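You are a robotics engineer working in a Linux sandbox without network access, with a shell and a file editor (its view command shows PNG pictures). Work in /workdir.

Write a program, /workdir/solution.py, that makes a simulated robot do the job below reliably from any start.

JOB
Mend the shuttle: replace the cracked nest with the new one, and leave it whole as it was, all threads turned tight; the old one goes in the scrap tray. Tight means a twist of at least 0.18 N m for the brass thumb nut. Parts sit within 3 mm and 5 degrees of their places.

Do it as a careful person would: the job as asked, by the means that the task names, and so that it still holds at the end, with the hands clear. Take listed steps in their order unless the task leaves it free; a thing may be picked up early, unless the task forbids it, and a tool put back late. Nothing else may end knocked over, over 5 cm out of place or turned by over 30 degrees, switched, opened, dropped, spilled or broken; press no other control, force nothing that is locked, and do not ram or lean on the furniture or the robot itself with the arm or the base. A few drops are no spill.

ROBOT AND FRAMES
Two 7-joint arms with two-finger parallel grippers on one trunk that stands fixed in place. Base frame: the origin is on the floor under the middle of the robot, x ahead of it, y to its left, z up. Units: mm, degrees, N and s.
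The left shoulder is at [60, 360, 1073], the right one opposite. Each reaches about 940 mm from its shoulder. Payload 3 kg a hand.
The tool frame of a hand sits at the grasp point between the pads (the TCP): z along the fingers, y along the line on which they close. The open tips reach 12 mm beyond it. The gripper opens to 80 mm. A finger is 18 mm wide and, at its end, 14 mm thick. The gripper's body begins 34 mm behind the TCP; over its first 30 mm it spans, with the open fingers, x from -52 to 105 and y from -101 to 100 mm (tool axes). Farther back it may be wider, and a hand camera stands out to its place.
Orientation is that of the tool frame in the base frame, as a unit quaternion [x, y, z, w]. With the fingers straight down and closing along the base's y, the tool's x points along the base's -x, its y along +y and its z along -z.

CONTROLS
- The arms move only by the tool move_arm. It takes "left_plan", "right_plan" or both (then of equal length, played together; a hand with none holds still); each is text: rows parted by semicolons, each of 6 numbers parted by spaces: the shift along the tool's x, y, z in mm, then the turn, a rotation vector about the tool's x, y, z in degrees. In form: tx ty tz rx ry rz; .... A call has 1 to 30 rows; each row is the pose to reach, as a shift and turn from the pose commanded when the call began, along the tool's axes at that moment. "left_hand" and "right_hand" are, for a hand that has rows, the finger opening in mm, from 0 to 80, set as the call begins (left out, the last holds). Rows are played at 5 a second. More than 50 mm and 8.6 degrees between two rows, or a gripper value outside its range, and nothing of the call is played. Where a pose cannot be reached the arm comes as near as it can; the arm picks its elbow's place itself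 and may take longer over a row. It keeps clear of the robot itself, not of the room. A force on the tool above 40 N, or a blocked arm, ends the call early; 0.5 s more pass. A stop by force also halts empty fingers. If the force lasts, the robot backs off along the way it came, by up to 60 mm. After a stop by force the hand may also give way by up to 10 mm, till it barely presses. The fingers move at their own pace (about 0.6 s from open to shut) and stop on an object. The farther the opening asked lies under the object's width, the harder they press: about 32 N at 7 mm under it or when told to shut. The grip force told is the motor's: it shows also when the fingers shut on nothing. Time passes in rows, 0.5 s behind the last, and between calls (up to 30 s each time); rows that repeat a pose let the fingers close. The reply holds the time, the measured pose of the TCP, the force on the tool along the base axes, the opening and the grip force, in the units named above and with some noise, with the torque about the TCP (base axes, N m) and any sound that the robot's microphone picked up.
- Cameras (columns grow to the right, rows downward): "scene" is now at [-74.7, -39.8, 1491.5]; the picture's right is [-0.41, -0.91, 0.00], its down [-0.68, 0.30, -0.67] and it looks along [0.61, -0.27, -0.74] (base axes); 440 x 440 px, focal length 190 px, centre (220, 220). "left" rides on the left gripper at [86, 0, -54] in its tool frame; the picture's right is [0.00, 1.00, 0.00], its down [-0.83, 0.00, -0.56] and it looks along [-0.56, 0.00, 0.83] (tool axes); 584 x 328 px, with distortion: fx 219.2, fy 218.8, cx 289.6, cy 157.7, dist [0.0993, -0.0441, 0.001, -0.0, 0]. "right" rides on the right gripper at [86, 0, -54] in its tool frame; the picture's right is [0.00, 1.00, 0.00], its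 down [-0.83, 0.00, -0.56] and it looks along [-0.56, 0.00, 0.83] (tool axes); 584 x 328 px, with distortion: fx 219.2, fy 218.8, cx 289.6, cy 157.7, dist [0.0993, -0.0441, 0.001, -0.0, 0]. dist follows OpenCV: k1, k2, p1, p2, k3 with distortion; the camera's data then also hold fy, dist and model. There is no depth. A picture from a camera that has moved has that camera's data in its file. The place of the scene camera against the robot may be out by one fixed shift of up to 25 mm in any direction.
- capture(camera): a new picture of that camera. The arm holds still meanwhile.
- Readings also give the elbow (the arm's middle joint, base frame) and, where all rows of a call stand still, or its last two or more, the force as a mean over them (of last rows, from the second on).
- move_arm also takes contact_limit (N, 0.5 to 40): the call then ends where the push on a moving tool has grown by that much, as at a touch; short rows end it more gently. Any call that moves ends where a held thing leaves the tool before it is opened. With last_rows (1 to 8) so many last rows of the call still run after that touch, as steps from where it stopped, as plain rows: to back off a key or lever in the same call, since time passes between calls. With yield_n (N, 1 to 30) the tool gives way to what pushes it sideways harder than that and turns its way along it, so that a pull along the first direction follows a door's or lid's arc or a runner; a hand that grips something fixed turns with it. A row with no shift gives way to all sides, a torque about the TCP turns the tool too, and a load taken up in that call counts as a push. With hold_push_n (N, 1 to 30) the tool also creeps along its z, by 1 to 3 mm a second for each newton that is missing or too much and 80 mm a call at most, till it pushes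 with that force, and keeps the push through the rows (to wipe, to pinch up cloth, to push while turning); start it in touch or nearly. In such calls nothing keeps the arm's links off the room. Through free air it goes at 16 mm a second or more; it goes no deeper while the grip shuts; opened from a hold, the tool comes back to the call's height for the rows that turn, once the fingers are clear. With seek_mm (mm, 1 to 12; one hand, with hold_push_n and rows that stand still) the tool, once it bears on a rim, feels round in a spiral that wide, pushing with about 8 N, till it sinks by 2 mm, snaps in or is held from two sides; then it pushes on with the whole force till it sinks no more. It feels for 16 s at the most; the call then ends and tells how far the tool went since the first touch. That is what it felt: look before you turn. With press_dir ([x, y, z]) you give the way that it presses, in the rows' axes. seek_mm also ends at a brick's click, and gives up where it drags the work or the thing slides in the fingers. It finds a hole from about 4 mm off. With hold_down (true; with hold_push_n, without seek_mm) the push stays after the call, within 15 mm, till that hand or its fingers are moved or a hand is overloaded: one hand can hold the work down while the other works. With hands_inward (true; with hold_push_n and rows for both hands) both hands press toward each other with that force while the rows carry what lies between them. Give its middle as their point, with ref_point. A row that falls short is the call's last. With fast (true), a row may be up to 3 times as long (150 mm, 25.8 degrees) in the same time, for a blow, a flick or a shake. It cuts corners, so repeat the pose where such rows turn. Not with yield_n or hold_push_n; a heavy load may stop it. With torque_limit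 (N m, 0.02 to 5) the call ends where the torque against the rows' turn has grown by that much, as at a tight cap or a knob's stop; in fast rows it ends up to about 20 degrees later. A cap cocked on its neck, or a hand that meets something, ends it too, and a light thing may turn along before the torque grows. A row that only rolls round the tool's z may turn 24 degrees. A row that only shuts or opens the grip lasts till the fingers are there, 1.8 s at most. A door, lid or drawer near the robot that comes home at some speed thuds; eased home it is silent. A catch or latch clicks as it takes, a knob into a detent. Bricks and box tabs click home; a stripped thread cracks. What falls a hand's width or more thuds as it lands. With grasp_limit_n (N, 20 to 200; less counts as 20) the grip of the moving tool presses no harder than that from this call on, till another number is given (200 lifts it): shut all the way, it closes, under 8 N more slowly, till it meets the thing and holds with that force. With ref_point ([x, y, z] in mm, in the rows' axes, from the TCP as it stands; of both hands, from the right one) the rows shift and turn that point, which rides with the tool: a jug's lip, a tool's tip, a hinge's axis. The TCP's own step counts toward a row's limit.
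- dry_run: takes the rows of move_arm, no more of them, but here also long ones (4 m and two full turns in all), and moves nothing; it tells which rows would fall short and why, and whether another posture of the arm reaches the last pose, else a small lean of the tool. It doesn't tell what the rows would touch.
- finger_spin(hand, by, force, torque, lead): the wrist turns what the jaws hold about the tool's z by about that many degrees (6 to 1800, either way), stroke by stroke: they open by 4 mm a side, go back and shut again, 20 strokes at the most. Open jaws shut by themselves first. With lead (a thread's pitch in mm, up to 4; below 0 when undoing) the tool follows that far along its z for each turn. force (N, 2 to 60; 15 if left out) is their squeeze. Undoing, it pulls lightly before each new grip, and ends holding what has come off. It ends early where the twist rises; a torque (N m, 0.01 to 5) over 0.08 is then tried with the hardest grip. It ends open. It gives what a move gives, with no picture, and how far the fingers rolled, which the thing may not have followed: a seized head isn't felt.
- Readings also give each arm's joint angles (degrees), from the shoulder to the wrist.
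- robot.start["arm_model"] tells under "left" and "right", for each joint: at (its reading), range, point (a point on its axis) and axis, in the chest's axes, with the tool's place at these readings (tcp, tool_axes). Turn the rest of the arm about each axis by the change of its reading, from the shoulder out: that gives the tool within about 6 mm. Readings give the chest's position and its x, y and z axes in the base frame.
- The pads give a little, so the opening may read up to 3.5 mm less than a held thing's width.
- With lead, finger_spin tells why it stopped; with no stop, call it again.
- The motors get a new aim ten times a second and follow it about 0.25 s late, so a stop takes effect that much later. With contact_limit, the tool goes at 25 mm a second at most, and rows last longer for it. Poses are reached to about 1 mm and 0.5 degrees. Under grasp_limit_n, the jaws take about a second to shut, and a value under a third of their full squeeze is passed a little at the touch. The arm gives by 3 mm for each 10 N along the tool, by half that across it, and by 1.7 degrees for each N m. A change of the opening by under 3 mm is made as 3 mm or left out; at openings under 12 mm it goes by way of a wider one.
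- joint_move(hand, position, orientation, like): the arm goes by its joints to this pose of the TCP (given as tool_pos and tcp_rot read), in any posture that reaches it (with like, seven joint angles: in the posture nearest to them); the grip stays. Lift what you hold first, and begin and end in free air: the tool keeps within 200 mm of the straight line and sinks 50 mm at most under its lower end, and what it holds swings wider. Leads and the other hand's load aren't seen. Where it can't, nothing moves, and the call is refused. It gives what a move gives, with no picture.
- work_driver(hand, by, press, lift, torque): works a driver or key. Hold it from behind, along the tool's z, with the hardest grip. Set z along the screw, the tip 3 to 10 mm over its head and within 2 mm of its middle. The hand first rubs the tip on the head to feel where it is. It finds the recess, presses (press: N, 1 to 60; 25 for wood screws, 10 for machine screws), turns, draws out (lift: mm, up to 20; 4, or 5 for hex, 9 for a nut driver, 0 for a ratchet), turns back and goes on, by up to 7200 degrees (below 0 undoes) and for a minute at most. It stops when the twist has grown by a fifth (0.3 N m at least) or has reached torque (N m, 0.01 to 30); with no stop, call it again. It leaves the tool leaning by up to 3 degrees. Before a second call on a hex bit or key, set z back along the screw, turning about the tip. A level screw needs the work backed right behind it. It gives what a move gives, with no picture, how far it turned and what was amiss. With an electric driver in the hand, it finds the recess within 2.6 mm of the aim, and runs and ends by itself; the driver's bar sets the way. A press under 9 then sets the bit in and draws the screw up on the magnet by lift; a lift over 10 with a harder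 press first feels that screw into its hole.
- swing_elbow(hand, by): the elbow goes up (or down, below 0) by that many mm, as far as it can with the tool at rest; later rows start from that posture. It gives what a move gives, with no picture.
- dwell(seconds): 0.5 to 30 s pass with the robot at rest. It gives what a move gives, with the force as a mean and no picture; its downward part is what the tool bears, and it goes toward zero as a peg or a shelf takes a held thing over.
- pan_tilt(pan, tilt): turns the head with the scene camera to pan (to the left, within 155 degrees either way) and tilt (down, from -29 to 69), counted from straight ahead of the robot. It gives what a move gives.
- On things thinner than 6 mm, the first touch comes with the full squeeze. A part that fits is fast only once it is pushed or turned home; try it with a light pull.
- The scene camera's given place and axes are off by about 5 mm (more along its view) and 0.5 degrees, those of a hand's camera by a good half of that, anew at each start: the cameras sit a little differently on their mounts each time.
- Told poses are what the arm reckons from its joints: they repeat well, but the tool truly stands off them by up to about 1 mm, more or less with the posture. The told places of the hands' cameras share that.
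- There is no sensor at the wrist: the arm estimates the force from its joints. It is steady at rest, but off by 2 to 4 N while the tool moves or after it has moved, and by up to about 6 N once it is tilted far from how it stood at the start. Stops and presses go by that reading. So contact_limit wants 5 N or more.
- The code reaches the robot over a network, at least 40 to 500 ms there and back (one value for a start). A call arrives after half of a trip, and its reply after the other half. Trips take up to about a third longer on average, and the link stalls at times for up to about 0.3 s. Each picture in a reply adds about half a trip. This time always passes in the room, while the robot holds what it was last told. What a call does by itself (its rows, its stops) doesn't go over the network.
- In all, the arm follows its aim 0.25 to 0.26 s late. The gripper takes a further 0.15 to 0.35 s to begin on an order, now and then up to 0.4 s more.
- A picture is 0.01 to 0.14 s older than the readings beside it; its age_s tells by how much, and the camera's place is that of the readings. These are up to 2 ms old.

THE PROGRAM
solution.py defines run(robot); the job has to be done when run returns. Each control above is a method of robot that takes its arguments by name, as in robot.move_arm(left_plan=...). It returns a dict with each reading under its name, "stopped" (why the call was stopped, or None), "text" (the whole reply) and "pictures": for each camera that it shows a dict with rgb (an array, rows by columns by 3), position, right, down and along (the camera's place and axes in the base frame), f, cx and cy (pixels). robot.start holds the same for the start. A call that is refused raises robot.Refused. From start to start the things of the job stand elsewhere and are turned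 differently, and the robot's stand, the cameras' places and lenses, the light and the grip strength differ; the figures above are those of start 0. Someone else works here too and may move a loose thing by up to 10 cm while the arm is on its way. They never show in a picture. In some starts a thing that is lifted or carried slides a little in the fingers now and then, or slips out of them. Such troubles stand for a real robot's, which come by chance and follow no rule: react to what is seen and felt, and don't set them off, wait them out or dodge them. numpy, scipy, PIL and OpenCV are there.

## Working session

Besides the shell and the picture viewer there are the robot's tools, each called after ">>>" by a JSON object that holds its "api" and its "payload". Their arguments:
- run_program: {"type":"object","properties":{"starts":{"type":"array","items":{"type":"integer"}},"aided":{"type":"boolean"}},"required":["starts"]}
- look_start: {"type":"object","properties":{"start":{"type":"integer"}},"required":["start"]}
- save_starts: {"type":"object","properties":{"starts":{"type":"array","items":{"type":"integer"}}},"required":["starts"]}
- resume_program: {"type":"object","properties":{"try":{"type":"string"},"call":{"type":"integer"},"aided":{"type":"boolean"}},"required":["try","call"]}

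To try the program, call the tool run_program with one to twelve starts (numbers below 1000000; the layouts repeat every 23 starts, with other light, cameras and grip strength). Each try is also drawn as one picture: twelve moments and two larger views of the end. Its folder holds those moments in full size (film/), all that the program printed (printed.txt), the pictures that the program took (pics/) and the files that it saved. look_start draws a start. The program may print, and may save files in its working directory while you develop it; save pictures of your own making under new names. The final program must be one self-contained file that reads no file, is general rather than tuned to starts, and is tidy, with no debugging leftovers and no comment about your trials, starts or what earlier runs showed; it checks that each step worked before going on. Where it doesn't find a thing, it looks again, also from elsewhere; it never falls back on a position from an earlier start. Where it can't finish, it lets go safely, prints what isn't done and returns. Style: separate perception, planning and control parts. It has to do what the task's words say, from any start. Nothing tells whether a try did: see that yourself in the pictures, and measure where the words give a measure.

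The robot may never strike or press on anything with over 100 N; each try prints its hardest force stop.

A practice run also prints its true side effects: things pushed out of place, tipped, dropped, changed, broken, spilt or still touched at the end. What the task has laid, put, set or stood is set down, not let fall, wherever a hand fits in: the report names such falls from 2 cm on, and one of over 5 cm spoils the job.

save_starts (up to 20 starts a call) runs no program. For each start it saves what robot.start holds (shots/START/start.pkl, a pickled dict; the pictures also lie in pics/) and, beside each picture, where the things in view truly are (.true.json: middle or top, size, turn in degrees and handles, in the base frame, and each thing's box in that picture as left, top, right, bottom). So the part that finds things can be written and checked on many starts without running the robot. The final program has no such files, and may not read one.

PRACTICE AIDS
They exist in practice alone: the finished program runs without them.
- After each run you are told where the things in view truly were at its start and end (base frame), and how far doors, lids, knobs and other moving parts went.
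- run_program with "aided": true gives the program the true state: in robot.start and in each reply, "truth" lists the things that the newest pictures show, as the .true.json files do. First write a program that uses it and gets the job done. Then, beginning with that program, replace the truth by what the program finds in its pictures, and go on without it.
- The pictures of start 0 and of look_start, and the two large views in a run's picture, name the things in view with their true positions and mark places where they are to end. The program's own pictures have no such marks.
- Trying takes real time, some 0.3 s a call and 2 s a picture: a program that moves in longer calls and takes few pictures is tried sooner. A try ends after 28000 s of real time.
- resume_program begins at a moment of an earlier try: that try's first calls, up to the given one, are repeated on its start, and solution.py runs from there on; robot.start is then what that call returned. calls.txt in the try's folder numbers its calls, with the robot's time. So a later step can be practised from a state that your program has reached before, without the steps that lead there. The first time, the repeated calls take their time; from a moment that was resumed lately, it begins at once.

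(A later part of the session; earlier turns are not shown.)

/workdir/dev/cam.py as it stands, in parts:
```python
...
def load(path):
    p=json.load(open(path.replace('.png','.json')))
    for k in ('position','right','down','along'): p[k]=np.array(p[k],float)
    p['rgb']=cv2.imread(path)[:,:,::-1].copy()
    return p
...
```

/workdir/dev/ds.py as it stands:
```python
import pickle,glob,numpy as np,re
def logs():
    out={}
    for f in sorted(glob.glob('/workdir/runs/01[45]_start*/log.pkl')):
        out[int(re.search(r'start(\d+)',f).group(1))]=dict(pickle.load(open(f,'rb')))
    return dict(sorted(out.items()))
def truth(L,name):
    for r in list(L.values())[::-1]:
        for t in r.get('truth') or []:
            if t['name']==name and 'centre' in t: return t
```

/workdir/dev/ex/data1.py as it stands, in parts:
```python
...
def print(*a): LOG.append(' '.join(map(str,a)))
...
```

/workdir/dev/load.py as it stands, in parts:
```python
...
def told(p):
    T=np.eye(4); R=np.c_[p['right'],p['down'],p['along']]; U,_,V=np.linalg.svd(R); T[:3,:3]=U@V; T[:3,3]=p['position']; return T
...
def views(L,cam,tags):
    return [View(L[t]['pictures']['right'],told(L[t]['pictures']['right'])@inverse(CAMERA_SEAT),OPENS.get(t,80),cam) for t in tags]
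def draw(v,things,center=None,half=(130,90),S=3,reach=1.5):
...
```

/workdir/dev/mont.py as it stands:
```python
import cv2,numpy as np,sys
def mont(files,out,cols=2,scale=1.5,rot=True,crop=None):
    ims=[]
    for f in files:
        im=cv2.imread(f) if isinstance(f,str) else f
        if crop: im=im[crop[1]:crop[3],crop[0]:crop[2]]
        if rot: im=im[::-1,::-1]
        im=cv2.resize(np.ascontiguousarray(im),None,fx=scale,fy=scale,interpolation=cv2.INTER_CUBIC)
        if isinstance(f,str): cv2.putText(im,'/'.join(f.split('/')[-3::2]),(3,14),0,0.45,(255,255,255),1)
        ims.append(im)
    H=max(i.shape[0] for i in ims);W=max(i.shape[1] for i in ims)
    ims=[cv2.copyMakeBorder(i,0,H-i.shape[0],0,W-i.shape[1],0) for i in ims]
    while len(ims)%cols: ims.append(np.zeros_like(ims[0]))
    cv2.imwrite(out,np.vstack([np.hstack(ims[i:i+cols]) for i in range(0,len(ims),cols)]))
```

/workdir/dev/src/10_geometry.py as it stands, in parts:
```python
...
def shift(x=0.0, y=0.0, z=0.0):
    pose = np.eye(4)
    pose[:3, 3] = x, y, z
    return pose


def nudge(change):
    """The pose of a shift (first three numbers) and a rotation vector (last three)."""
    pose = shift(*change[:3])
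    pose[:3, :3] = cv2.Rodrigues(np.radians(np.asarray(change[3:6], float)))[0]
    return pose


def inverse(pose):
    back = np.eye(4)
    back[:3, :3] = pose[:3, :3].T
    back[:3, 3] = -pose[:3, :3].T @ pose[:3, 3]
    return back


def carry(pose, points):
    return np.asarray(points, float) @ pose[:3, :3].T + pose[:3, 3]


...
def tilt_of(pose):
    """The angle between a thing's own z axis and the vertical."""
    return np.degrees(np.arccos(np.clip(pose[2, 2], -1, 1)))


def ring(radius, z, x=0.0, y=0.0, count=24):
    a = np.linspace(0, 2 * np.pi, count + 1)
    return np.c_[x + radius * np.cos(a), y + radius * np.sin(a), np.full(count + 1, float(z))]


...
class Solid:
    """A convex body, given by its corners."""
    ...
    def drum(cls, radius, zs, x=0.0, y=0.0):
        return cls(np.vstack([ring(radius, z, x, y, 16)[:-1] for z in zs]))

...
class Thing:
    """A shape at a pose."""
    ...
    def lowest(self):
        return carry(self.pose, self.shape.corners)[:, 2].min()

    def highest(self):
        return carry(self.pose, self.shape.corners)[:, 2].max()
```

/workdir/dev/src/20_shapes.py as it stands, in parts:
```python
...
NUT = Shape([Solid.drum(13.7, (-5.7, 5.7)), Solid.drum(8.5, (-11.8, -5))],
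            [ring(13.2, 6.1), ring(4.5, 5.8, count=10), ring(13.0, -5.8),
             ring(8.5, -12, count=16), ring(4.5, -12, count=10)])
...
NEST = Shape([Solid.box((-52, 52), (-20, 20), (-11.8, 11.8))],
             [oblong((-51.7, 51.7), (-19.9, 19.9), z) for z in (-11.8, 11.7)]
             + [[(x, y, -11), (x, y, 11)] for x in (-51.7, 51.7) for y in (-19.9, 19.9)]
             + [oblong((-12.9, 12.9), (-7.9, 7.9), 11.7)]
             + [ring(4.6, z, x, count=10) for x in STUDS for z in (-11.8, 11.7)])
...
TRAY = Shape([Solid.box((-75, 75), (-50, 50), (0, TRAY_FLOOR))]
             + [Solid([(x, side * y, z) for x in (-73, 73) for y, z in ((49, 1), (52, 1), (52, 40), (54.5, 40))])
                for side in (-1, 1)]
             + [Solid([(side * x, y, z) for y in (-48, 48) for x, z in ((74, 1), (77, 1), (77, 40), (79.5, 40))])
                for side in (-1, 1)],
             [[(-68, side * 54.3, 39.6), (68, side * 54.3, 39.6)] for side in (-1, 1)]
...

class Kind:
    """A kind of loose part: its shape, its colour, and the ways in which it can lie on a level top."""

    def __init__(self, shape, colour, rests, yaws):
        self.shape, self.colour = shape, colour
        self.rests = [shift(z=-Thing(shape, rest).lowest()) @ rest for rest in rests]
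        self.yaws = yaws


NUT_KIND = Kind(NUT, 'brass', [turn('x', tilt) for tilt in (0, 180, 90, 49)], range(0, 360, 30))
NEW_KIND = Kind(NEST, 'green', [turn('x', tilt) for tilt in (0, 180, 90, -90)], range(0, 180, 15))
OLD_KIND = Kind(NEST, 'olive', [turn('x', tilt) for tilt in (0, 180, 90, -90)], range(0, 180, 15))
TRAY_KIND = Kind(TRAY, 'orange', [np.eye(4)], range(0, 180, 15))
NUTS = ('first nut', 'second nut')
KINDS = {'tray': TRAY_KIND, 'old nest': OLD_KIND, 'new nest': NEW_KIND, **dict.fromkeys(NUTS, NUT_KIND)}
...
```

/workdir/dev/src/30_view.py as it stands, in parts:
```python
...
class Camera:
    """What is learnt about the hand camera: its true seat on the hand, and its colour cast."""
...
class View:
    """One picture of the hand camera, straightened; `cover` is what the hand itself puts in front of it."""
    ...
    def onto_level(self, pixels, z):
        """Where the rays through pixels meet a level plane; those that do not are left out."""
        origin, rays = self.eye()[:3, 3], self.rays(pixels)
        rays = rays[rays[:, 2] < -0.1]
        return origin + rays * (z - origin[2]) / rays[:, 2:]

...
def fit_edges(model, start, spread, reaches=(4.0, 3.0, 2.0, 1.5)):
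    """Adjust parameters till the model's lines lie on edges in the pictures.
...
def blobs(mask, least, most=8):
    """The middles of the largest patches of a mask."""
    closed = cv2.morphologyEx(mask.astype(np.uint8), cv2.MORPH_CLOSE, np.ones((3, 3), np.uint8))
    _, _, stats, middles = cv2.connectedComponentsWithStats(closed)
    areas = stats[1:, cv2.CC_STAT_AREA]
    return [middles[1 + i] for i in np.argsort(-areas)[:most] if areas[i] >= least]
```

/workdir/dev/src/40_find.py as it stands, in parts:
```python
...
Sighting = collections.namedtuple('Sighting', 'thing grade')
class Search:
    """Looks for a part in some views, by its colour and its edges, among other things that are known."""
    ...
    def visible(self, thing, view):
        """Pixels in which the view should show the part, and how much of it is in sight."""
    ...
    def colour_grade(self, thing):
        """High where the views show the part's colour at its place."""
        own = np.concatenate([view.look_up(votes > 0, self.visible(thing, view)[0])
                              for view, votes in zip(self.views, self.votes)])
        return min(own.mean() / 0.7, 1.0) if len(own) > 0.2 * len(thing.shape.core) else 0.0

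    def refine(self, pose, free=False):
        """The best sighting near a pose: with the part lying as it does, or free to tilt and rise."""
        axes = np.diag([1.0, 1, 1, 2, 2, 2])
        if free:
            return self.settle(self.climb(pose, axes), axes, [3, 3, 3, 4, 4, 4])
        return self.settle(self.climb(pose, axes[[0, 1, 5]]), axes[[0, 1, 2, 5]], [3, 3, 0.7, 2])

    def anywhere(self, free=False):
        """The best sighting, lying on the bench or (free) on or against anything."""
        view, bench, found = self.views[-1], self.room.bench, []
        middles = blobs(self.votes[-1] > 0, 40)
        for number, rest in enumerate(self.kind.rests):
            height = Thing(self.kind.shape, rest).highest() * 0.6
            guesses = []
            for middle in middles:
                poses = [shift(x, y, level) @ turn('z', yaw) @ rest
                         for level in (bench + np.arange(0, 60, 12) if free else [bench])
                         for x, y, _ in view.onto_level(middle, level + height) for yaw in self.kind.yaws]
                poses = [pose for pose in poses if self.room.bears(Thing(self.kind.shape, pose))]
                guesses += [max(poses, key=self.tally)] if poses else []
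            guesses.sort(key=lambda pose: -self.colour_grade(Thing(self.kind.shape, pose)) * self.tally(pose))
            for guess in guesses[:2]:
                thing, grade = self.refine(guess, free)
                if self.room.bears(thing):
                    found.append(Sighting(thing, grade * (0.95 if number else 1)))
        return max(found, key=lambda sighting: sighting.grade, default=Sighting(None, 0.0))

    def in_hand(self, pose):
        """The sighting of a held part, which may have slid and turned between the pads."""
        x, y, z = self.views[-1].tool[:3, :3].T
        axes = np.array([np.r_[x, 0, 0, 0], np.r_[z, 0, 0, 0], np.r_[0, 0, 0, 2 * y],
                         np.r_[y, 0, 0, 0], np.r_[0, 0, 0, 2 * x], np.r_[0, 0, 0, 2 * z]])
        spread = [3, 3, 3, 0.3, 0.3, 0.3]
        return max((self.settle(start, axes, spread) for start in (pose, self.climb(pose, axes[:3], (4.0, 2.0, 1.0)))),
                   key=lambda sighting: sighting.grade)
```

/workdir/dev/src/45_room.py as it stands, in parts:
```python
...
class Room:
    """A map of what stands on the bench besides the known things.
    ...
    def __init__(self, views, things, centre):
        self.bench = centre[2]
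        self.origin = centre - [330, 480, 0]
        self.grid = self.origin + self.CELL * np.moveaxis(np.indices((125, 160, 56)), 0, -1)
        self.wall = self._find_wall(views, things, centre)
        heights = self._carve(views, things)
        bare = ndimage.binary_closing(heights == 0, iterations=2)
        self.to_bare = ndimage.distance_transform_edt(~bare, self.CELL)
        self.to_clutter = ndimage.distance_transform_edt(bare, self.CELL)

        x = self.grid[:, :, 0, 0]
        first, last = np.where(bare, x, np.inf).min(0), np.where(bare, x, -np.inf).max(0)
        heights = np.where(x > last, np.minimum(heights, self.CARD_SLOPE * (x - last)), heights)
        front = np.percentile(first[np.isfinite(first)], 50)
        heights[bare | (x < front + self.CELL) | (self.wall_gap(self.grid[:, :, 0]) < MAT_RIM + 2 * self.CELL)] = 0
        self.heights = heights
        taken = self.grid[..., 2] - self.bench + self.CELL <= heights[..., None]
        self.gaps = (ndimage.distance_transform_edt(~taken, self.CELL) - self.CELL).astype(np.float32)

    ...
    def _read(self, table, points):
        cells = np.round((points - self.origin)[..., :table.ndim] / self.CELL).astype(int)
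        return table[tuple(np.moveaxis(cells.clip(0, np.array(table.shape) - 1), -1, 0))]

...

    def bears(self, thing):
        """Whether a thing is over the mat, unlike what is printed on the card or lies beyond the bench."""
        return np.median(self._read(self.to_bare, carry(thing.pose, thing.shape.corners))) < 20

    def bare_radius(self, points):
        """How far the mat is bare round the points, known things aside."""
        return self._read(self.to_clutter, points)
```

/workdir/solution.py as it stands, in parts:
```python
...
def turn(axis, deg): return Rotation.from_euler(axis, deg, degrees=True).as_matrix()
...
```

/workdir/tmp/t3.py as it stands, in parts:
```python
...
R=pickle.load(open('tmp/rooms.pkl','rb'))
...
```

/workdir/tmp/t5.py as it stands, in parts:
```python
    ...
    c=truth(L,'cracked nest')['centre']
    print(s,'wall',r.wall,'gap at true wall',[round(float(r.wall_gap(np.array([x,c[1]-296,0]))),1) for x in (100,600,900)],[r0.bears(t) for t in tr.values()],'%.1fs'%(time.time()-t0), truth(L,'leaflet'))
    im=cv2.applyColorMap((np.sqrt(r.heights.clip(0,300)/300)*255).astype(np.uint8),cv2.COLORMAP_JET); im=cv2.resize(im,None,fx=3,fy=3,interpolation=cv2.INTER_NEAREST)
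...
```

```bash
cd /workdir && python3 - <<'E'
s=open('dev/src/45_room.py').read()
a=s.index('    def bears'); b=s.index('    def bare_radius')
s=s[:a]+'''    def bears(self, thing, eye):
        """Whether a thing seen from there can be on the mat, unlike a print on the card or the floor beyond."""
        ray = np.linspace(eye, thing.at, 60)
        return (np.median(self._read(self.to_bare, carry(thing.pose, thing.shape.corners))) < 20
                and (self._read(self.heights, ray) < ray[:, 2] - self.bench + 50).all())

'''+s[b:]
open('dev/src/45_room.py','w').write(s)
s=open('dev/src/40_find.py').read()
a=s.index('    def anywhere'); b=s.index('    def in_hand')
s=s[:a]+'''    def anywhere(self, free=False):
        """The best sighting, lying on the bench or (free) on or against anything."""
        view, shape, found = self.views[-1], self.kind.shape, []
        eye, middles = view.eye()[:3, 3], blobs(self.votes[-1] > 0, 40)
        levels = self.room.bench + (np.arange(0, 60, 12) if free else np.zeros(1))
        for rest, middle in itertools.product(self.kind.rests, middles):
            height = 0.6 * Thing(shape, rest).highest()
            places = [shift(x, y, level) for level in levels for x, y, _ in view.onto_level(middle, level + height)]
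            poses = [place @ turn('z', yaw) @ rest for place in places for yaw in self.kind.yaws
                     if self.room.bears(Thing(shape, place @ rest), eye)]
            for pose in sorted(poses, key=self.tally)[-self.kind.guesses:]:
                if self.colour_grade(Thing(shape, pose)) > 0.45:
                    thing, grade = self.refine(pose, free)
                    if max(self.visible(thing, view)[1] for view in self.views) > 0.65:
                        found.append(Sighting(thing, grade * (1 if tilt_of(thing.pose) < 20 else 0.96)))
        return max(found, key=lambda sighting: sighting.grade, default=Sighting(None, 0.0))

'''+s[b:]
open('dev/src/40_find.py','w').write(s)
s=open('dev/src/20_shapes.py').read()
a=s.index('class Kind'); b=s.index("NUTS = (")
s=s[:a]+'''class Kind:
    """A kind of loose part: its shape and colour, the ways it can lie on a level top, and the yaws to try."""

    def __init__(self, shape, colour, rests, yaws, guesses=2):
        self.shape, self.colour, self.yaws, self.guesses = shape, colour, yaws, guesses
        self.rests = [shift(z=-Thing(shape, rest).lowest()) @ rest for rest in rests]


NEST_RESTS = [turn('x', tilt) for tilt in (0, 180, 90, -90)] + [turn('y', 90), turn('y', 90) @ turn('x', 180)]
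NUT_KIND = Kind(NUT, 'brass', [turn('x', tilt) for tilt in (0, 180, 90, 49)], range(0, 360, 30), 3)
NEW_KIND = Kind(NEST, 'green', NEST_RESTS, range(0, 180, 15))
OLD_KIND = Kind(NEST, 'olive', NEST_RESTS, range(0, 180, 15))
TRAY_KIND = Kind(TRAY, 'orange', [np.eye(4)], range(0, 180, 15), 6)
'''+s[b:]
open('dev/src/20_shapes.py','w').write(s)
E
sed -i 's/r0.bears(t)/r0.bears(t,V[0].eye()[:3,3])/' tmp/t5.py
python3 tmp/t3.py | cut -c1-220; python3 - <<'E'
import sys,glob; sys.path.insert(0,'dev')
from mont import mont
f=sorted(glob.glob('runs/007_start0/pics/*right.png'))[1:]+sorted(glob.glob('runs/009_start0/pics/*right.png'))
mont(f,'tmp/m0.png',cols=6,scale=.56,rot=True)
import cv2
E
sed -n '/def run/,$p' runs/009_start0/solution.py; cat runs/009_start0/printed.txt | cut -c1-250 | grep -i nut
```

```text
0 tray | s1 v1.0 none | s2 v0.9 none | s3 v1.0 none | sh0 v0.3 none | sh60 v0.8 none | new v0.0 none | tray v1.0 none 0.0s
1 tray | s1 v1.0 none | s2 v1.0 none | s3 v0.7 none | sh0 v0.4 none | sh60 v0.8 none | new v0.0 none | tray v1.0 none 0.1s
3 tray | s1 v1.0 none | s2 v1.0 none | s3 v1.0 none | sh0 v0.4 none | sh60 v0.9 none | new v0.6 none | tray v1.0 none 0.0s
4 tray | s1 v1.0 none | s2 v0.9 none | s3 v0.6 none | sh0 v0.1 none | sh60 v0.8 none | new v0.3 none | tray v1.0 none 0.1s
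6 tray | s1 v1.0 none | s2 v1.0 none | s3 v1.0 none | sh0 v0.4 none | sh60 v0.8 none | new v0.4 none | tray v1.0 none 0.0s
9 tray | s1 v1.0 none | s2 v1.0 none | s3 v0.8 none | sh0 v0.3 none | sh60 v0.9 none | new v0.0 none | tray v1.0 none 0.1s
10 tray | s1 v1.0 none | s2 v0.9 none | s3 v1.0 none | sh0 v0.7 none | sh60 v0.7 none | new v0.1 none | tray v1.0 none 0.0s
    false nut sh60 0.47 [548.21 122.04 733.28] 90
11 tray | s1 v1.0 none | s2 v0.9 none | s3 v1.0 none | sh0 v0.6 none | sh60 v0.6 none | new v0.0 none | tray v1.0 none 0.0s
12 tray | s1 v1.0 none | s2 v0.9 none | s3 v0.9 none | sh0 v0.8 none | sh60 v0.9 none | new v0.3 none | tray v1.0 none 0.0s
15 tray | s1 v1.0 none | s2 v1.0 none | s3 v1.0 none | sh0 v0.4 none | sh60 v0.8 none | new v0.4 none | tray v1.0 none 0.0s
17 tray | s1 v1.0 none | s2 v1.0 none | s3 v0.7 none | sh0 v0.2 none | sh60 v0.8 none | new v0.0 none | tray v1.0 none 0.1s
19 tray | s1 v1.0 none | s2 v0.9 none | s3 v0.9 none | sh0 v0.3 none | sh60 v0.8 none | new v0.4 none | tray v1.0 none 0.0s
def run(robot):
    global robot_; robot_=robot
    a=Arm(robot,'right')
    doup(a,[770,-283],[659.3,-280])
[('brass thumb nut', [660.0, -200.0, 729.0], -1.0, 0), ('brass thumb nut', [686.0, -325.0, 729.0], 66.0, 179)]
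[('brass thumb nut', [660.0, -200.0, 729.0], -1.0, 0), ('brass thumb nut', [686.0, -325.0, 785.0], 66.0, 180)]
[('brass thumb nut', [660.0, -200.0, 729.0], -1.0, 0), ('brass thumb nut', [770.0, -283.0, 779.0], 156.0, 180)]
[('brass thumb nut', [660.0, -200.0, 729.0], -1.0, 0), ('brass thumb nut', [770.0, -283.0, 765.0], 156.0, 180)]
[('brass thumb nut', [660.0, -200.0, 729.0], -1.0, 0), ('brass thumb nut', [770.0, -282.0, 765.0], -65.0, 180)]
```

View /workdir/tmp/m0.png

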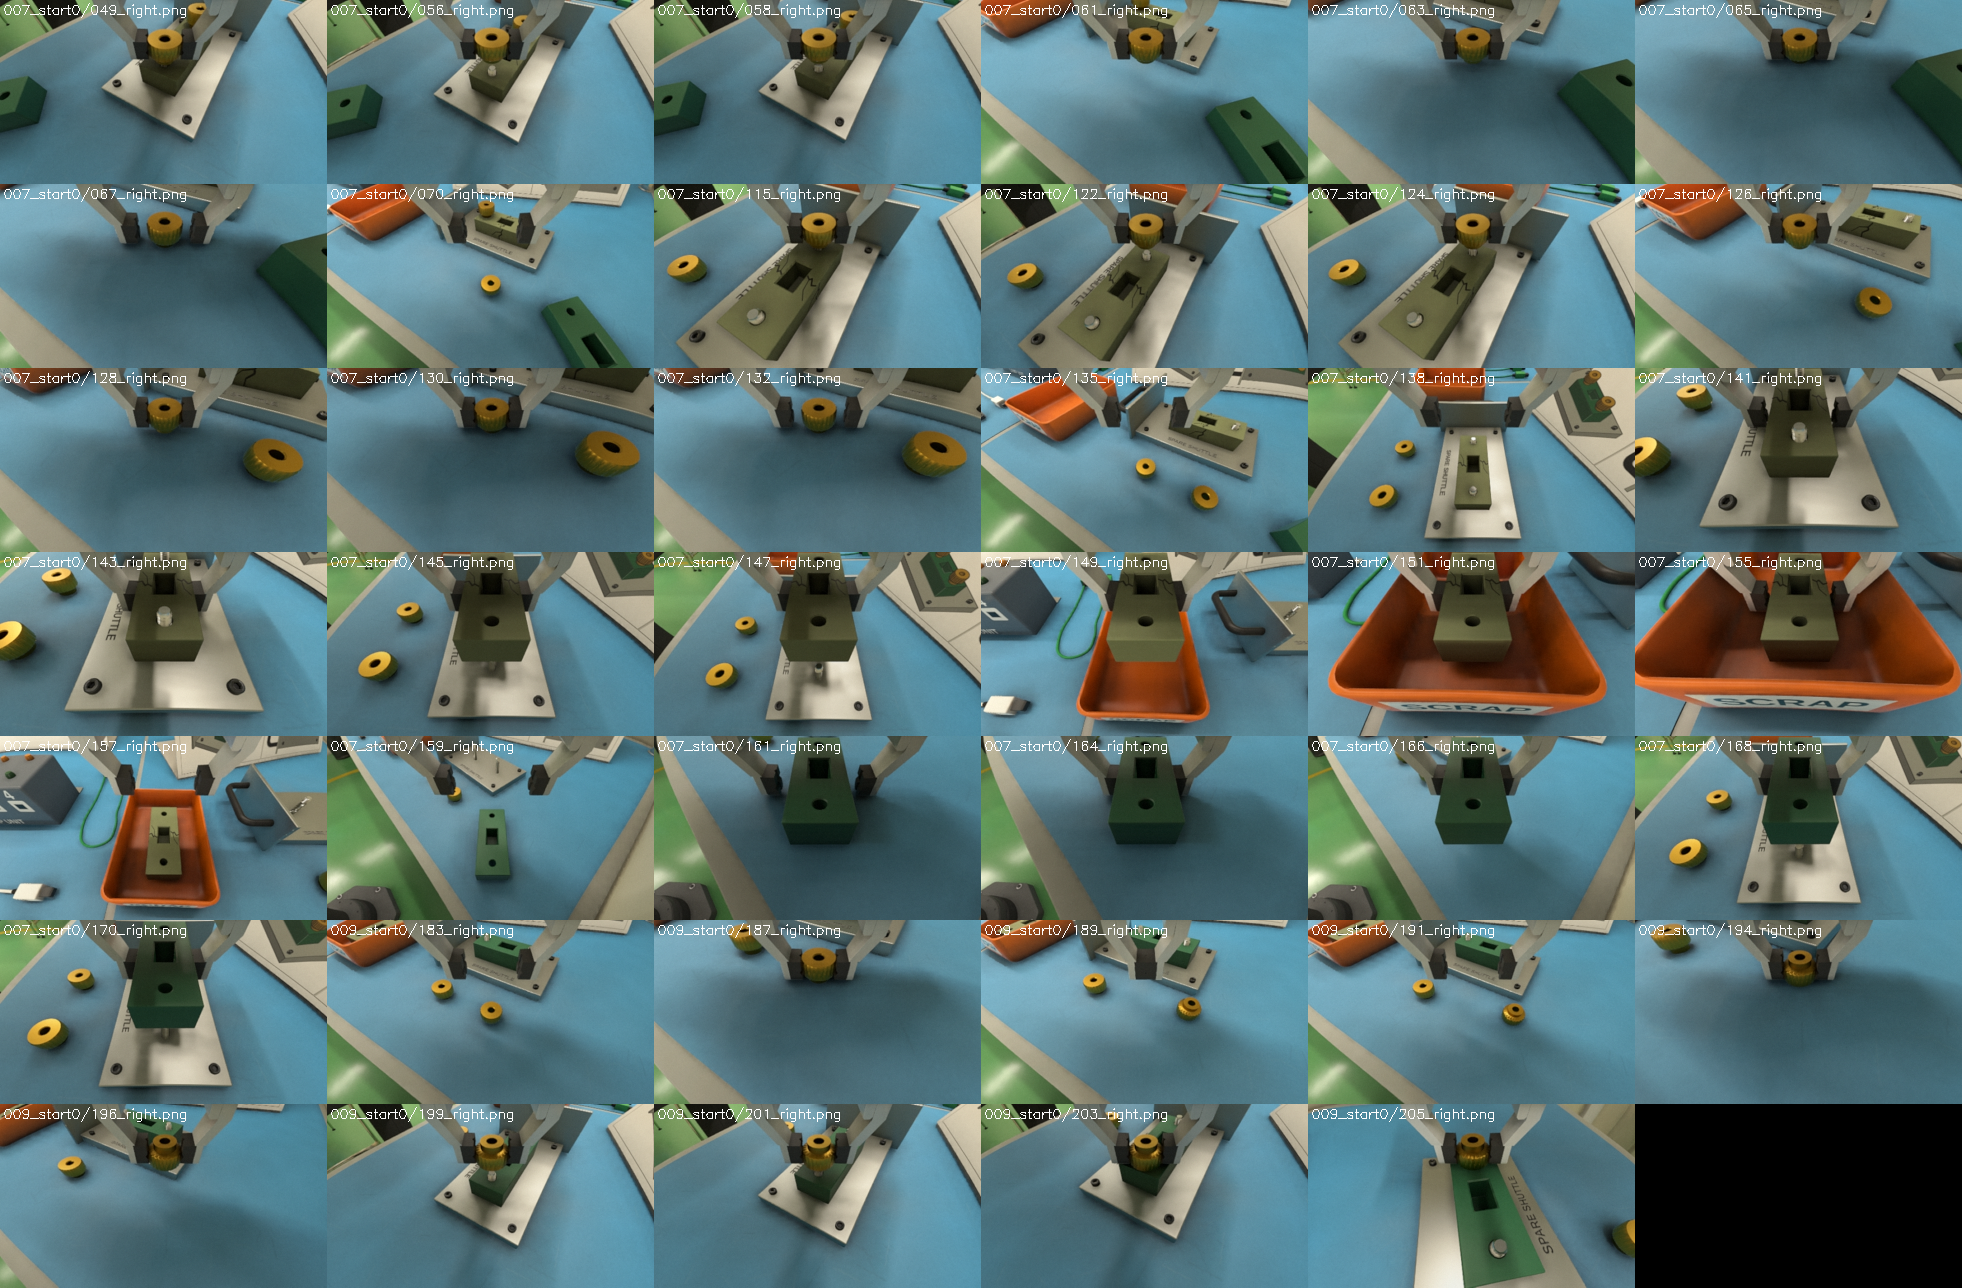

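```bash
cd /workdir && python3 - <<'E'
s=open('dev/src/45_room.py').read()
a=s.index('    def bears'); b=s.index('    def bare_radius')
s=s[:a]+'''    def bears(self, thing):
        """Whether a thing is over the mat, unlike a print on the card or the floor beyond the bench."""
        return np.median(self._read(self.to_bare, carry(thing.pose, thing.shape.corners))) < 20

'''+s[b:]
s=s.replace("(125, 160, 56)","(115, 160, 56)").replace('''        self.to_bare = ndimage.distance_transform_edt(~bare, self.CELL)
''','''        self.to_bare = ndimage.distance_transform_edt(~bare, self.CELL)
        self.to_bare[[0, -1], :] = self.to_bare[:, [0, -1]] = np.inf
''')
open('dev/src/45_room.py','w').write(s)
s=open('dev/src/40_find.py').read()
s=s.replace("place @ rest), eye)]","place @ rest))]").replace("eye, middles = view.eye()[:3, 3], blobs(self.votes[-1] > 0, 40)","middles = blobs(self.votes[-1] > 0, 40)")
open('dev/src/40_find.py','w').write(s)
E
sed -i 's/r0.bears(t,V\[0\].eye()\[:3,3\])/r0.bears(t)/' tmp/t5.py; python3 tmp/t5.py >/dev/null; python3 tmp/t3.py | cut -c1-220
cat > tmp/t8.py <<'E'
exec(open('dev/load.py').read())
import json
S=pickle.load(open('tmp/shuttles.pkl','rb')); R=pickle.load(open('tmp/rooms.pkl','rb'))
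cam=Camera(); cam.error,cam.cast,pose=S[0]; room=Room.__new__(Room); room.__dict__=R[0][1]
def pic(run,n,op):
    f=f'runs/{run:03d}_start0/pics/{n:03d}_right'; j=json.load(open(f+'.json')); j['rgb']=cv2.imread(f+'.png')[:,:,::-1]
    return View(j,told(j)@inverse(CAMERA_SEAT),op,cam)
sh=Thing(SHUTTLE,pose); tray=Thing(TRAY,R[0][2]['tray']); nest=Thing(NEST,pose@NEST_SEAT)
def nut(x,y): return Thing(NUT,shift(x,y,pose[2,3]+11.8))
if __name__=='__main__':
  ims=[]
  for run,ns,ops,oth,exp in ((7,[70],[40],[Thing(NUT,pose@NUT_SEATS[1])],(660,-280)),(7,[115],[27],[],(660,-280)),(7,[135],[40],[nut(660,-280)],(660,-200)),(7,[138],[56],[nut(660,-200)],(660,-280)),(7,[138],[56],[nut(660,-280)],(660,-200)),(9,[183],[44],[nut(660,-200)],(659,-280)),
        (9,[189],[0],[nut(660,-200)],(686,-325)),(9,[191],[44],[nut(660,-200)],(686,-325)),(9,[189,191],[0,44],[nut(660,-200)],(686,-325)),(7,[135,138],[40,56],[nut(660,-280)],(660,-200))):
    V=[pic(run,n,o) for n,o in zip(ns,ops)]
    if ns==[115]: V[0].cover.append(Thing(NUT,V[0].tool@shift(z=3)@turn('x',180)))
    se=Search(NUT_KIND,V,[sh,tray,nest]+oth,room)
    for free in ([False,True] if len(V)>1 else [False]):
        t0=time.time(); th,g=se.anywhere(free); print(ns,free,'g %.2f'%g,th.at,'tilt',round(tilt_of(th.pose)),exp,'%.1fs'%(time.time()-t0),end=' | ')
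    for rest in NUT_KIND.rests:
        print('%.2f'%max(se.refine(shift(*th.at[:2],pose[2,3])@turn('z',y)@rest).grade for y in range(0,360,30)),end=' ')
    print(); ims.append(draw(V[-1],[th],th.at,(35,30),6))
  for run,n in ((7,49),(7,56),(7,61),(7,63),(7,115),(7,122),(7,126),(7,128),(9,187),(9,196),(9,199),(9,205)):
    v=pic(run,n,27); h=shift(z=3)@turn('x',180 if n<190 else 0)
    th,g=Search(NUT_KIND,[v],[sh,nest],room).in_hand(v.tool@h@nudge([2,0,-2,0,5,0])); h=inverse(v.tool)@th.pose
    print(run,n,'g %.2f'%g,h[:3,3],h[:3,2], 'tcp z',v.tool[2,3].round(1)); ims.append(draw(v,[th],th.at,(35,30),6))
  for n,k in ((143,OLD_KIND),(145,OLD_KIND),(149,OLD_KIND),(151,OLD_KIND),(164,NEW_KIND),(166,NEW_KIND),(168,NEW_KIND),(170,NEW_KIND)):
    v=pic(7,n,40); h=shift(z=3.5)@turn('x',180)
    th,g=Search(k,[v],[sh,tray],room).in_hand(v.tool@h@nudge([4,0,-3,0,6,0])); h=inverse(v.tool)@th.pose
    print(n,'g %.2f'%g,h[:3,3],h[:3,2],h[:3,0], 'tcp',v.tool[:3,3]); ims.append(cv2.resize(draw(v,[th],(v.tool@[35,0,0,1])[:3],(105,90),3),(420,360)))
  v=pic(7,157,52); print(Search(OLD_KIND,[v],[sh,tray],room).refine(shift(716,0,736)).grade)
  mont(ims,'tmp/m0.png',cols=6,scale=.78,rot=False)
E
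python3 tmp/t8.py
```

```text
0 tray | s1 v1.0 g0.89 d3.0 a1.1 | s2 v0.9 g0.97 d2.7 a-0.9 | s3 v1.0 g0.97 d1.7 a-0.4 | sh0 v0.3 none | sh60 v0.8 g0.94 d1.6 a-0.7 | new v0.0 none | tray v1.0 g0.97 d2.2 a-0.4 0.4s
1 tray | s1 v1.0 g0.97 d1.8 a-0.2 | s2 v1.0 g0.96 d1.2 a-0.3 | s3 v0.7 g0.99 d1.4 a-0.2 | sh0 v0.4 none | sh60 v0.8 g0.99 d1.1 a-0.3 | new v0.0 none | tray v1.0 g0.94 d1.1 a-0.3 0.4s
3 tray | s1 v1.0 g0.97 d1.2 a0.6 | s2 v1.0 g0.99 d1.6 a0.4 | s3 v1.0 g0.98 d2.5 a0.7 | sh0 v0.4 none | sh60 v0.9 g0.95 d2.3 a0.2 | new v0.6 none | tray v1.0 g0.95 d1.8 a0.5 0.5s
    false nut tray 0.77 [1032.97 -461.98  733.92] 90
4 tray | s1 v1.0 g0.96 d1.4 a0.3 | s2 v0.9 g0.98 d1.2 a0.2 | s3 v0.6 g0.77 d34.3 a-89.8 | sh0 v0.1 none | sh60 v0.8 g0.95 d1.7 a0.3 | new v0.3 none | tray v1.0 g0.91 d2.1 a0.2 0.4s
6 tray | s1 v1.0 g0.97 d1.1 a-0.3 | s2 v1.0 g0.97 d1.1 a-0.3 | s3 v1.0 g0.89 d0.7 a0.1 | sh0 v0.4 none | sh60 v0.8 g0.94 d1.4 a-0.3 | new v0.4 none | tray v1.0 g0.95 d2.1 a-0.4 0.2s
9 tray | s1 v1.0 g0.95 d1.5 a-0.2 | s2 v1.0 g0.98 d0.7 a-0.1 | s3 v0.8 g0.96 d1.2 a-0.3 | sh0 v0.3 none | sh60 v0.9 g0.98 d1.1 a-0.4 | new v0.0 none | tray v1.0 g0.90 d1.2 a-0.3 0.2s
    false nut sh0 0.7 [1109.08 -436.95  731.47] 0
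    false nut tray 0.58 [1101.34 -484.69  733.58] 90
10 tray | s1 v1.0 g0.91 d2.8 a-0.0 | s2 v0.9 g0.95 d1.4 a0.0 | s3 v1.0 g0.93 d1.9 a0.1 | sh0 v0.7 g0.93 d0.7 a0.1 | sh60 v0.7 g0.93 d1.2 a-0.0 | new v0.1 none | tray v1.0 g0.92 d1.9 a0.2 0.2s
    false nut sh60 0.47 [548.21 122.04 733.28] 90
11 tray | s1 v1.0 g0.96 d1.3 a0.0 | s2 v0.9 g0.97 d0.6 a0.1 | s3 v1.0 g0.93 d0.6 a0.1 | sh0 v0.6 g0.43 d8.9 a42.8 | sh60 v0.6 none | new v0.0 none | tray v1.0 g0.91 d2.5 a0.2 0.2s
12 tray | s1 v1.0 g0.93 d2.2 a-0.3 | s2 v0.9 g0.93 d2.7 a-0.5 | s3 v0.9 g0.97 d1.9 a-0.1 | sh0 v0.8 g0.92 d2.9 a-0.0 | sh60 v0.9 g0.92 d2.2 a-0.5 | new v0.3 none | tray v1.0 g0.94 d1.9 a-0.2 0.3s
15 tray | s1 v1.0 g0.92 d1.8 a0.2 | s2 v1.0 g0.95 d0.7 a0.1 | s3 v1.0 g0.96 d1.1 a0.1 | sh0 v0.4 none | sh60 v0.8 g0.93 d1.9 a1.2 | new v0.4 none | tray v1.0 g0.90 d1.6 a0.0 0.3s
17 tray | s1 v1.0 g0.98 d2.8 a0.2 | s2 v1.0 g0.97 d1.6 a-0.0 | s3 v0.7 g0.93 d2.3 a-0.0 | sh0 v0.2 none | sh60 v0.8 g0.98 d1.8 a-0.0 | new v0.0 none | tray v1.0 g0.92 d2.2 a0.2 0.3s
19 tray | s1 v1.0 g0.97 d1.4 a0.4 | s2 v0.9 g0.99 d2.8 a0.2 | s3 v0.9 g0.97 d3.1 a0.2 | sh0 v0.3 none | sh60 v0.8 g0.93 d2.7 a0.2 | new v0.4 none | tray v1.0 g0.92 d1.7 a0.3 0.4s
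    false nut tray 0.69 [1079.14 -501.04  733.59] 90
[70] False g 0.91 [ 658.88 -279.72  731.69] tilt 0 (660, -280) 0.5s | 0.92 0.68 0.66 0.69 
[115] False g 0.93 [ 658.51 -279.73  732.1 ] tilt 0 (660, -280) 0.4s | 0.94 0.62 0.62 0.71 
[135] False g 0.92 [ 659.62 -199.7   731.64] tilt 0 (660, -200) 0.5s | 0.92 0.69 0.62 0.68 
[138] False g 0.96 [ 658.71 -279.69  731.8 ] tilt 0 (660, -280) 1.0s | 0.96 0.64 0.71 0.69 
[138] False g 0.91 [ 659.39 -199.84  731.62] tilt 0 (660, -200) 1.0s | 0.92 0.76 0.68 0.77 
[183] False g 0.92 [ 658.92 -279.59  731.6 ] tilt 0 (659, -280) 0.5s | 0.93 0.67 0.60 0.76 
[189] False g 0.78 [ 685.61 -324.64  725.96] tilt 180 (686, -325) 0.5s | 0.77 0.81 0.65 0.81 
[191] False g 0.81 [ 680.12 -324.32  734.11] tilt 49 (686, -325) 0.5s | 0.75 0.83 0.68 0.84 
[189, 191] False g 0.79 [ 685.41 -324.62  726.14] tilt 180 (686, -325) 0.9s | [189, 191] True g 0.80 [ 680.45 -325.1   732.39] tilt 40 (686, -325) 1.6s | 0.76 0.81 0.72 0.82 
[135, 138] False g 0.90 [ 659.53 -199.81  731.73] tilt 0 (660, -200) 1.2s | [135, 138] True g 0.72 [1083.18   45.62  736.07] tilt 26 (660, -200) 2.2s | 0.53 0.55 0.66 0.69 
7 49 g 0.92 [ 1.33 -0.04  2.29] [-0.01  0.   -1.  ] tcp z 776.9
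7 56 g 0.58 [-1.45  0.18  4.46] [ 0.22  0.   -0.98] tcp z 789.4
7 61 g 0.61 [-3.91 -0.04  2.21] [-0.18 -0.   -0.98] tcp z 785.5
7 63 g 0.57 [-3.67 -0.01  2.27] [-0.2  -0.   -0.98] tcp z 742.7
7 115 g 0.52 [-1.36  0.03  5.16] [ 0.3   0.   -0.95] tcp z 777.3
7 122 g 0.68 [ 0.99 -0.14  4.  ] [ 0.15 -0.   -0.99] tcp z 790.1
7 126 g 0.84 [ 0.44 -0.02  3.44] [ 0.  0. -1.] tcp z 785.2
7 128 g 0.86 [ 0.75 -0.08  3.29] [-0.  0. -1.] tcp z 742.2
9 187 g 0.87 [-1.58 -0.    3.26] [ 0.05  0.   -1.  ] tcp z 734.5
9 196 g 0.67 [ 1.79 -0.01  6.27] [0.09 0.   1.  ] tcp z 789.9
9 199 g 0.76 [ 0.94 -0.02  7.02] [ 0.02 -0.    1.  ] tcp z 791.2
9 205 g 0.78 [ 0.41 -0.02  6.52] [-0.03 -0.    1.  ] tcp z 769.2
143 g 0.86 [-0.04 -0.1   3.5 ] [ 0.01  0.   -1.  ] [1.   0.   0.01] tcp [ 769.46 -244.26  747.55]
145 g 0.88 [-0.16 -0.07  3.56] [ 0.01  0.   -1.  ] [1.   0.   0.01] tcp [ 769.38 -245.16  790.35]
149 g 0.93 [ 0.23 -0.03  3.66] [ 0.  0. -1.] [1. 0. 0.] tcp [715.15   0.33 815.3 ]
151 g 0.53 [ 5.63 -0.01  4.38] [ 0.07  0.   -1.  ] [1.   0.   0.07] tcp [715.6    0.05 750.78]
164 g 0.88 [-1.31 -0.08  4.29] [ 0.  0. -1.] [ 1.   -0.01  0.  ] tcp [ 640.93 -404.11  736.04]
166 g 0.90 [-1.26 -0.03  4.27] [ 0. -0. -1.] [ 1.   -0.01  0.  ] tcp [ 641.43 -403.76  789.98]
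168 g 0.87 [-1.4  -0.02  4.26] [ 0. -0. -1.] [ 1.   -0.01  0.  ] tcp [ 769.63 -244.35  794.89]
170 g 0.87 [-1.39  0.01  4.31] [ 0.  0. -1.] [ 1.   -0.01  0.  ] tcp [ 768.95 -244.46  786.57]
0.9048634372324742
```

View /workdir/tmp/m0.png

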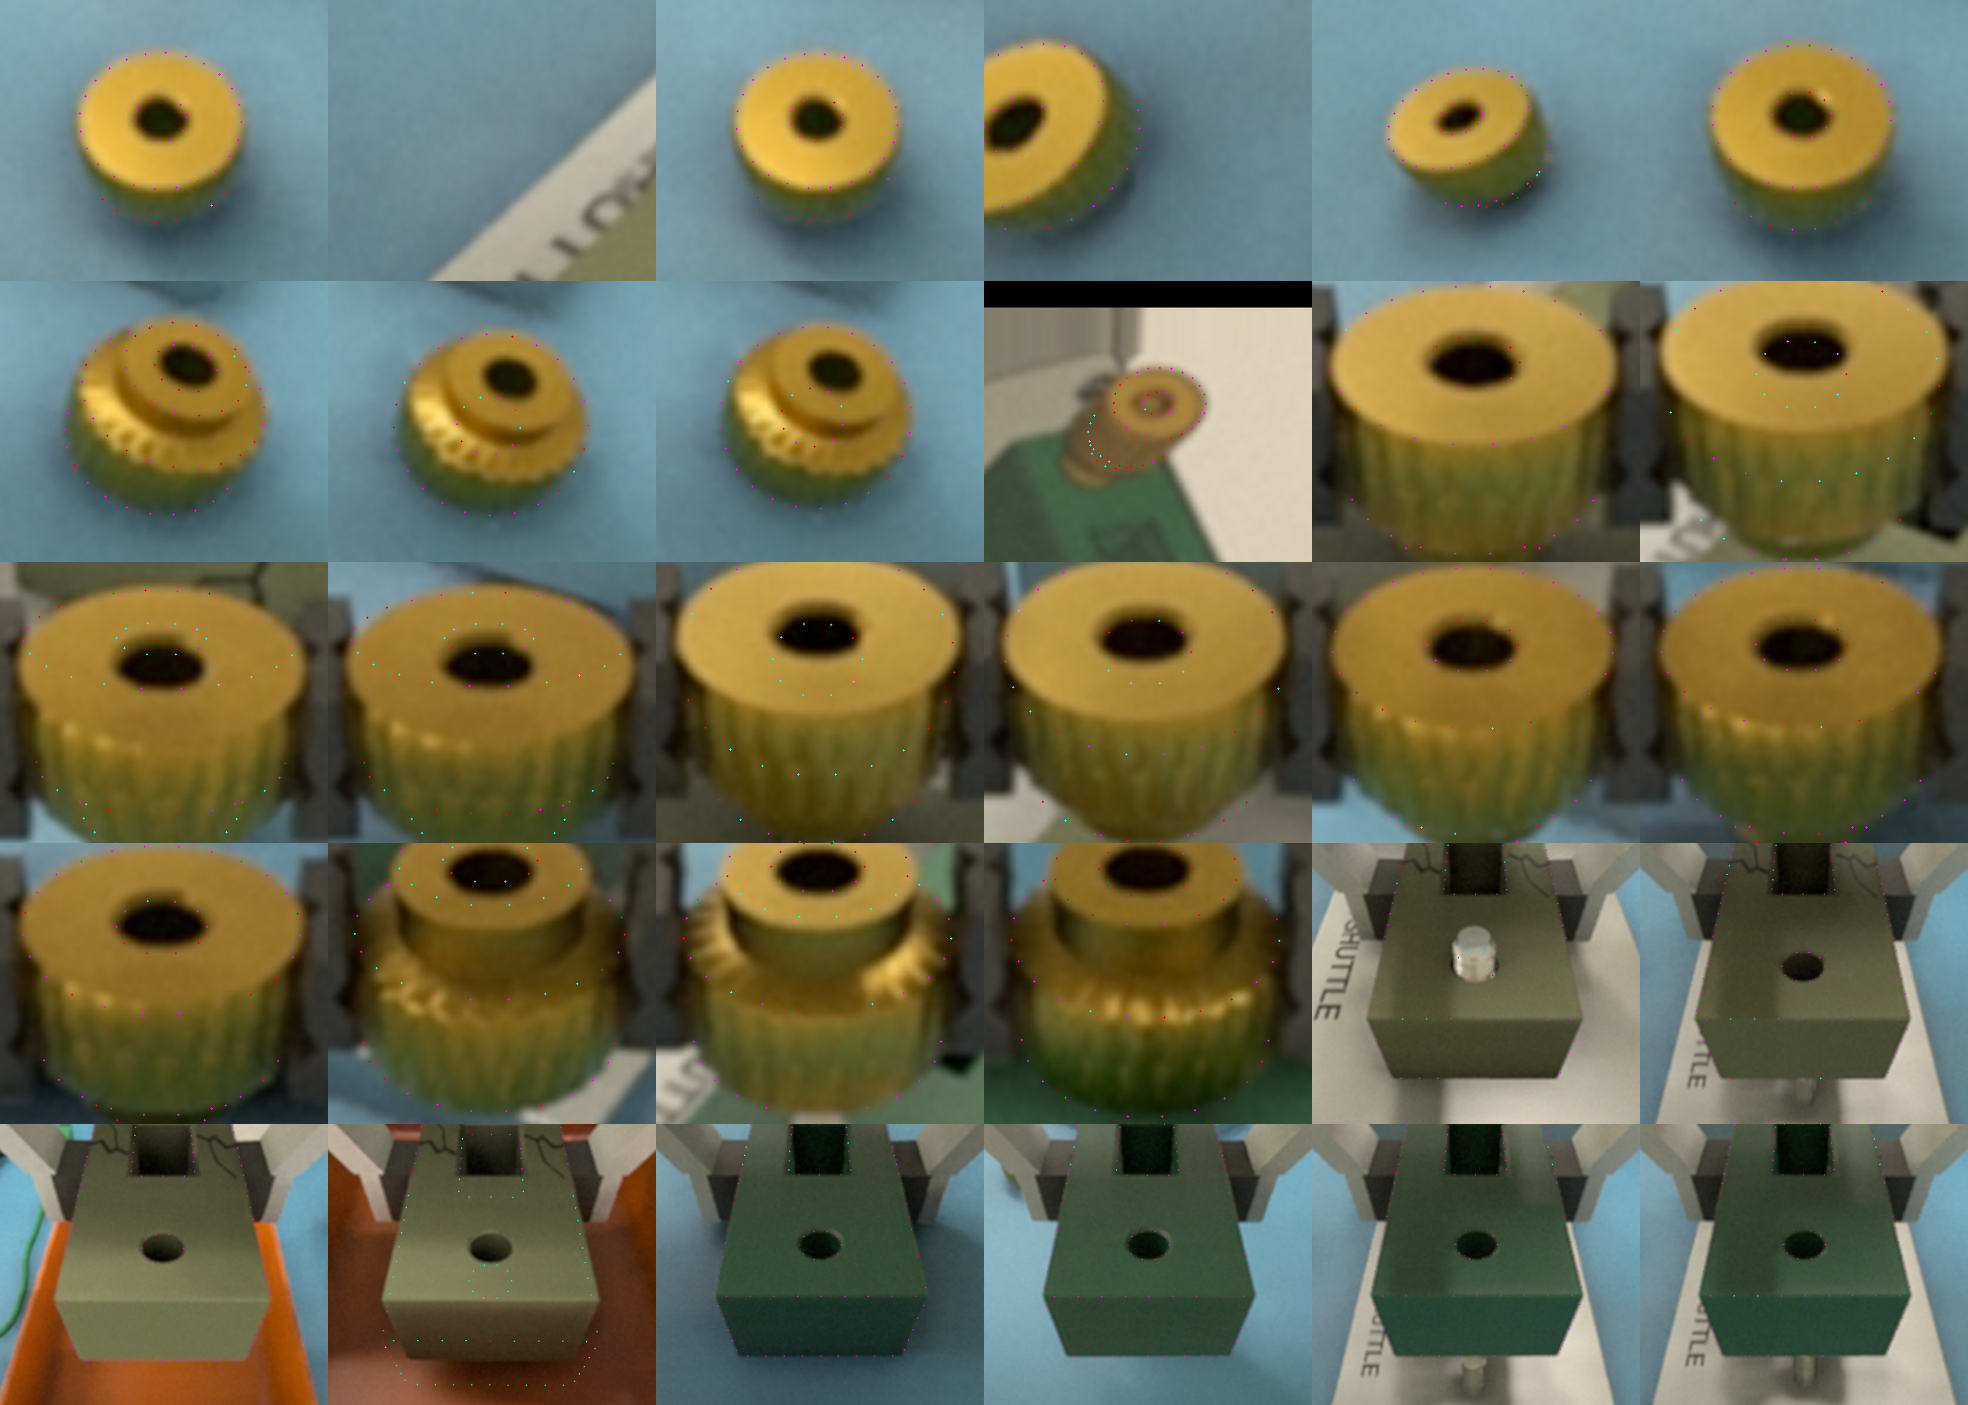

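```bash
cd /workdir && cat > tmp/t9.py <<'E'
exec(open('tmp/t8.py').read().split("if __name__")[0])
class Lite:
    def __init__(s,solids,lines):
        s.solids=solids; P=[];T=[]
        for line in lines:
            line=np.asarray(line,float); a,b=line[:-1],line[1:]; P.append((a+b)/2); T.append((b-a)/np.linalg.norm(b-a,axis=1,keepdims=True))
        s.points=np.vstack(P); s.tangents=np.vstack(T)
D=dict(tr=13.3,hr=4.4,br=13.6,bz=-4.5,cr=7.7,gr=4.,cz=-12,kz=-7,hz=5.8,gz=-11.8)
SOL=[Solid(np.vstack([ring(13.6,5.7,count=16),ring(13.6,-4,count=16),ring(8,-6.5,count=16)])),Solid.drum(7.7,(-11.7,-5))]
def shape(d): return Lite(SOL,[ring(d['tr'],6.1),ring(d['hr'],d['hz']),ring(d['br'],d['bz']),ring(d['cr'],d['cz']),ring(d['gr'],d['gz'])])
items=[]
for run,n,op in ((9,189,0),(9,191,44)): items.append([pic(run,n,op),shift(685.5,-324.6,pose[2,3]+6.1)@turn('x',180),[2,2,.1,.1,.1,.1]])
for run,n,op,x,y in ((7,70,40,658.9,-279.7),(7,135,40,659.6,-199.7),(7,138,56,658.7,-279.7),(7,128,27,658.7,-279.7),(7,130,27,658.7,-279.7),(9,183,44,658.9,-279.6)): items.append([pic(run,n,op),shift(x,y,pose[2,3]+12),[2,2,.1,.1,.1,.1]])
for run,n,h in ((7,49,(1,2.3)),(7,56,(1,2.3)),(7,61,(.5,2.3)),(7,63,(.5,2.3)),(7,126,(.5,3.3)),(7,128,(.5,3.3)),(7,122,(.5,3.3)),(9,194,(.5,7)),(9,196,(.5,7)),(9,199,(.5,7)),(9,201,(.5,7)),(9,205,(.5,6.5))):
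    v=pic(run,n,27); items.append([v,v.tool@shift(h[0],0,h[1])@turn('x',180 if n<190 else 0),[2,.2,2,.1,.2,.1]])
names=list(D)
for it in range(5):
    s=shape(D)
    for i in items:
        v,p0,sp=i
        p,sc=fit_edges(lambda p:[(v,v.eye(),Thing(s,p0@nudge(p)),v.cover)],np.zeros(6),sp,(4,3,2,1.5)); i[1]=p0@nudge(p)
        if it==4: print(round(sc,2),(inverse(v.tool)@i[1])[:3,3],i[1][:3,3])
    q,sc=fit_edges(lambda q:[(v,v.eye(),Thing(sq,p0),v.cover) for sq in [shape(dict(zip(names,q)))] for v,p0,_ in items],[D[n] for n in names],[1]*len(names),(3,2,1.5)); D=dict(zip(names,q))
print({k:round(float(v),2) for k,v in D.items()},sc)
mont([draw(v,[Thing(shape(D),p)],p[:3,3],(40,36),6) for v,p,_ in items],'tmp/m0.png',cols=5,scale=.8,rot=False)
E
python3 tmp/t9.py
```

```text
0.77 [ -2.66 -53.07  64.56] [ 686.07 -324.77  726.09]
0.84 [ -1.32 -52.38  74.4 ] [ 685.62 -324.54  726.06]
0.82 [ 0.34  1.   88.34] [ 658.75 -279.76  731.95]
0.83 [-0.65 -0.37 88.09] [ 659.46 -199.76  731.94]
0.88 [ 34.4  110.02  99.04] [ 658.82 -279.74  731.97]
0.84 [ 41.12 -68.64  10.14] [ 658.88 -279.56  731.96]
0.85 [ 40.93 -68.38   3.64] [ 658.82 -279.31  731.93]
0.87 [-0.14  0.37 68.66] [ 658.69 -279.69  731.94]
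0.8 [ 1.24 -0.05  2.3 ] [ 769.39 -283.09  774.6 ]
0.76 [ 1.08 -0.08  1.27] [ 769.31 -283.29  788.16]
0.75 [ 0.81 -0.07  1.44] [ 659.38 -280.85  784.02]
0.78 [ 0.67 -0.09  1.66] [ 658.72 -279.76  741.  ]
0.8 [ 0.53 -0.02  3.38] [ 659.22 -199.97  781.79]
0.81 [ 0.81 -0.02  3.25] [ 659.29 -199.98  738.91]
0.78 [ 1.12 -0.02  2.98] [ 769.12 -208.35  787.1 ]
0.84 [ 0.86 -0.11  6.96] [ 685.15 -325.45  726.8 ]
0.84 [ 0.55 -0.11  7.13] [ 684.85 -325.27  782.79]
0.88 [ 0.38 -0.08  7.31] [ 769.54 -283.25  783.88]
0.83 [ 0.5  -0.08  7.22] [ 769.79 -282.91  776.45]
0.84 [ 0.49 -0.09  6.38] [ 769.55 -282.32  762.79]
{'tr': 13.16, 'hr': 4.03, 'br': 13.09, 'bz': -5.73, 'cr': 9.08, 'gr': 3.91, 'cz': -11.63, 'kz': -7.0, 'hz': 5.61, 'gz': -11.66} 0.8231824406862299
```

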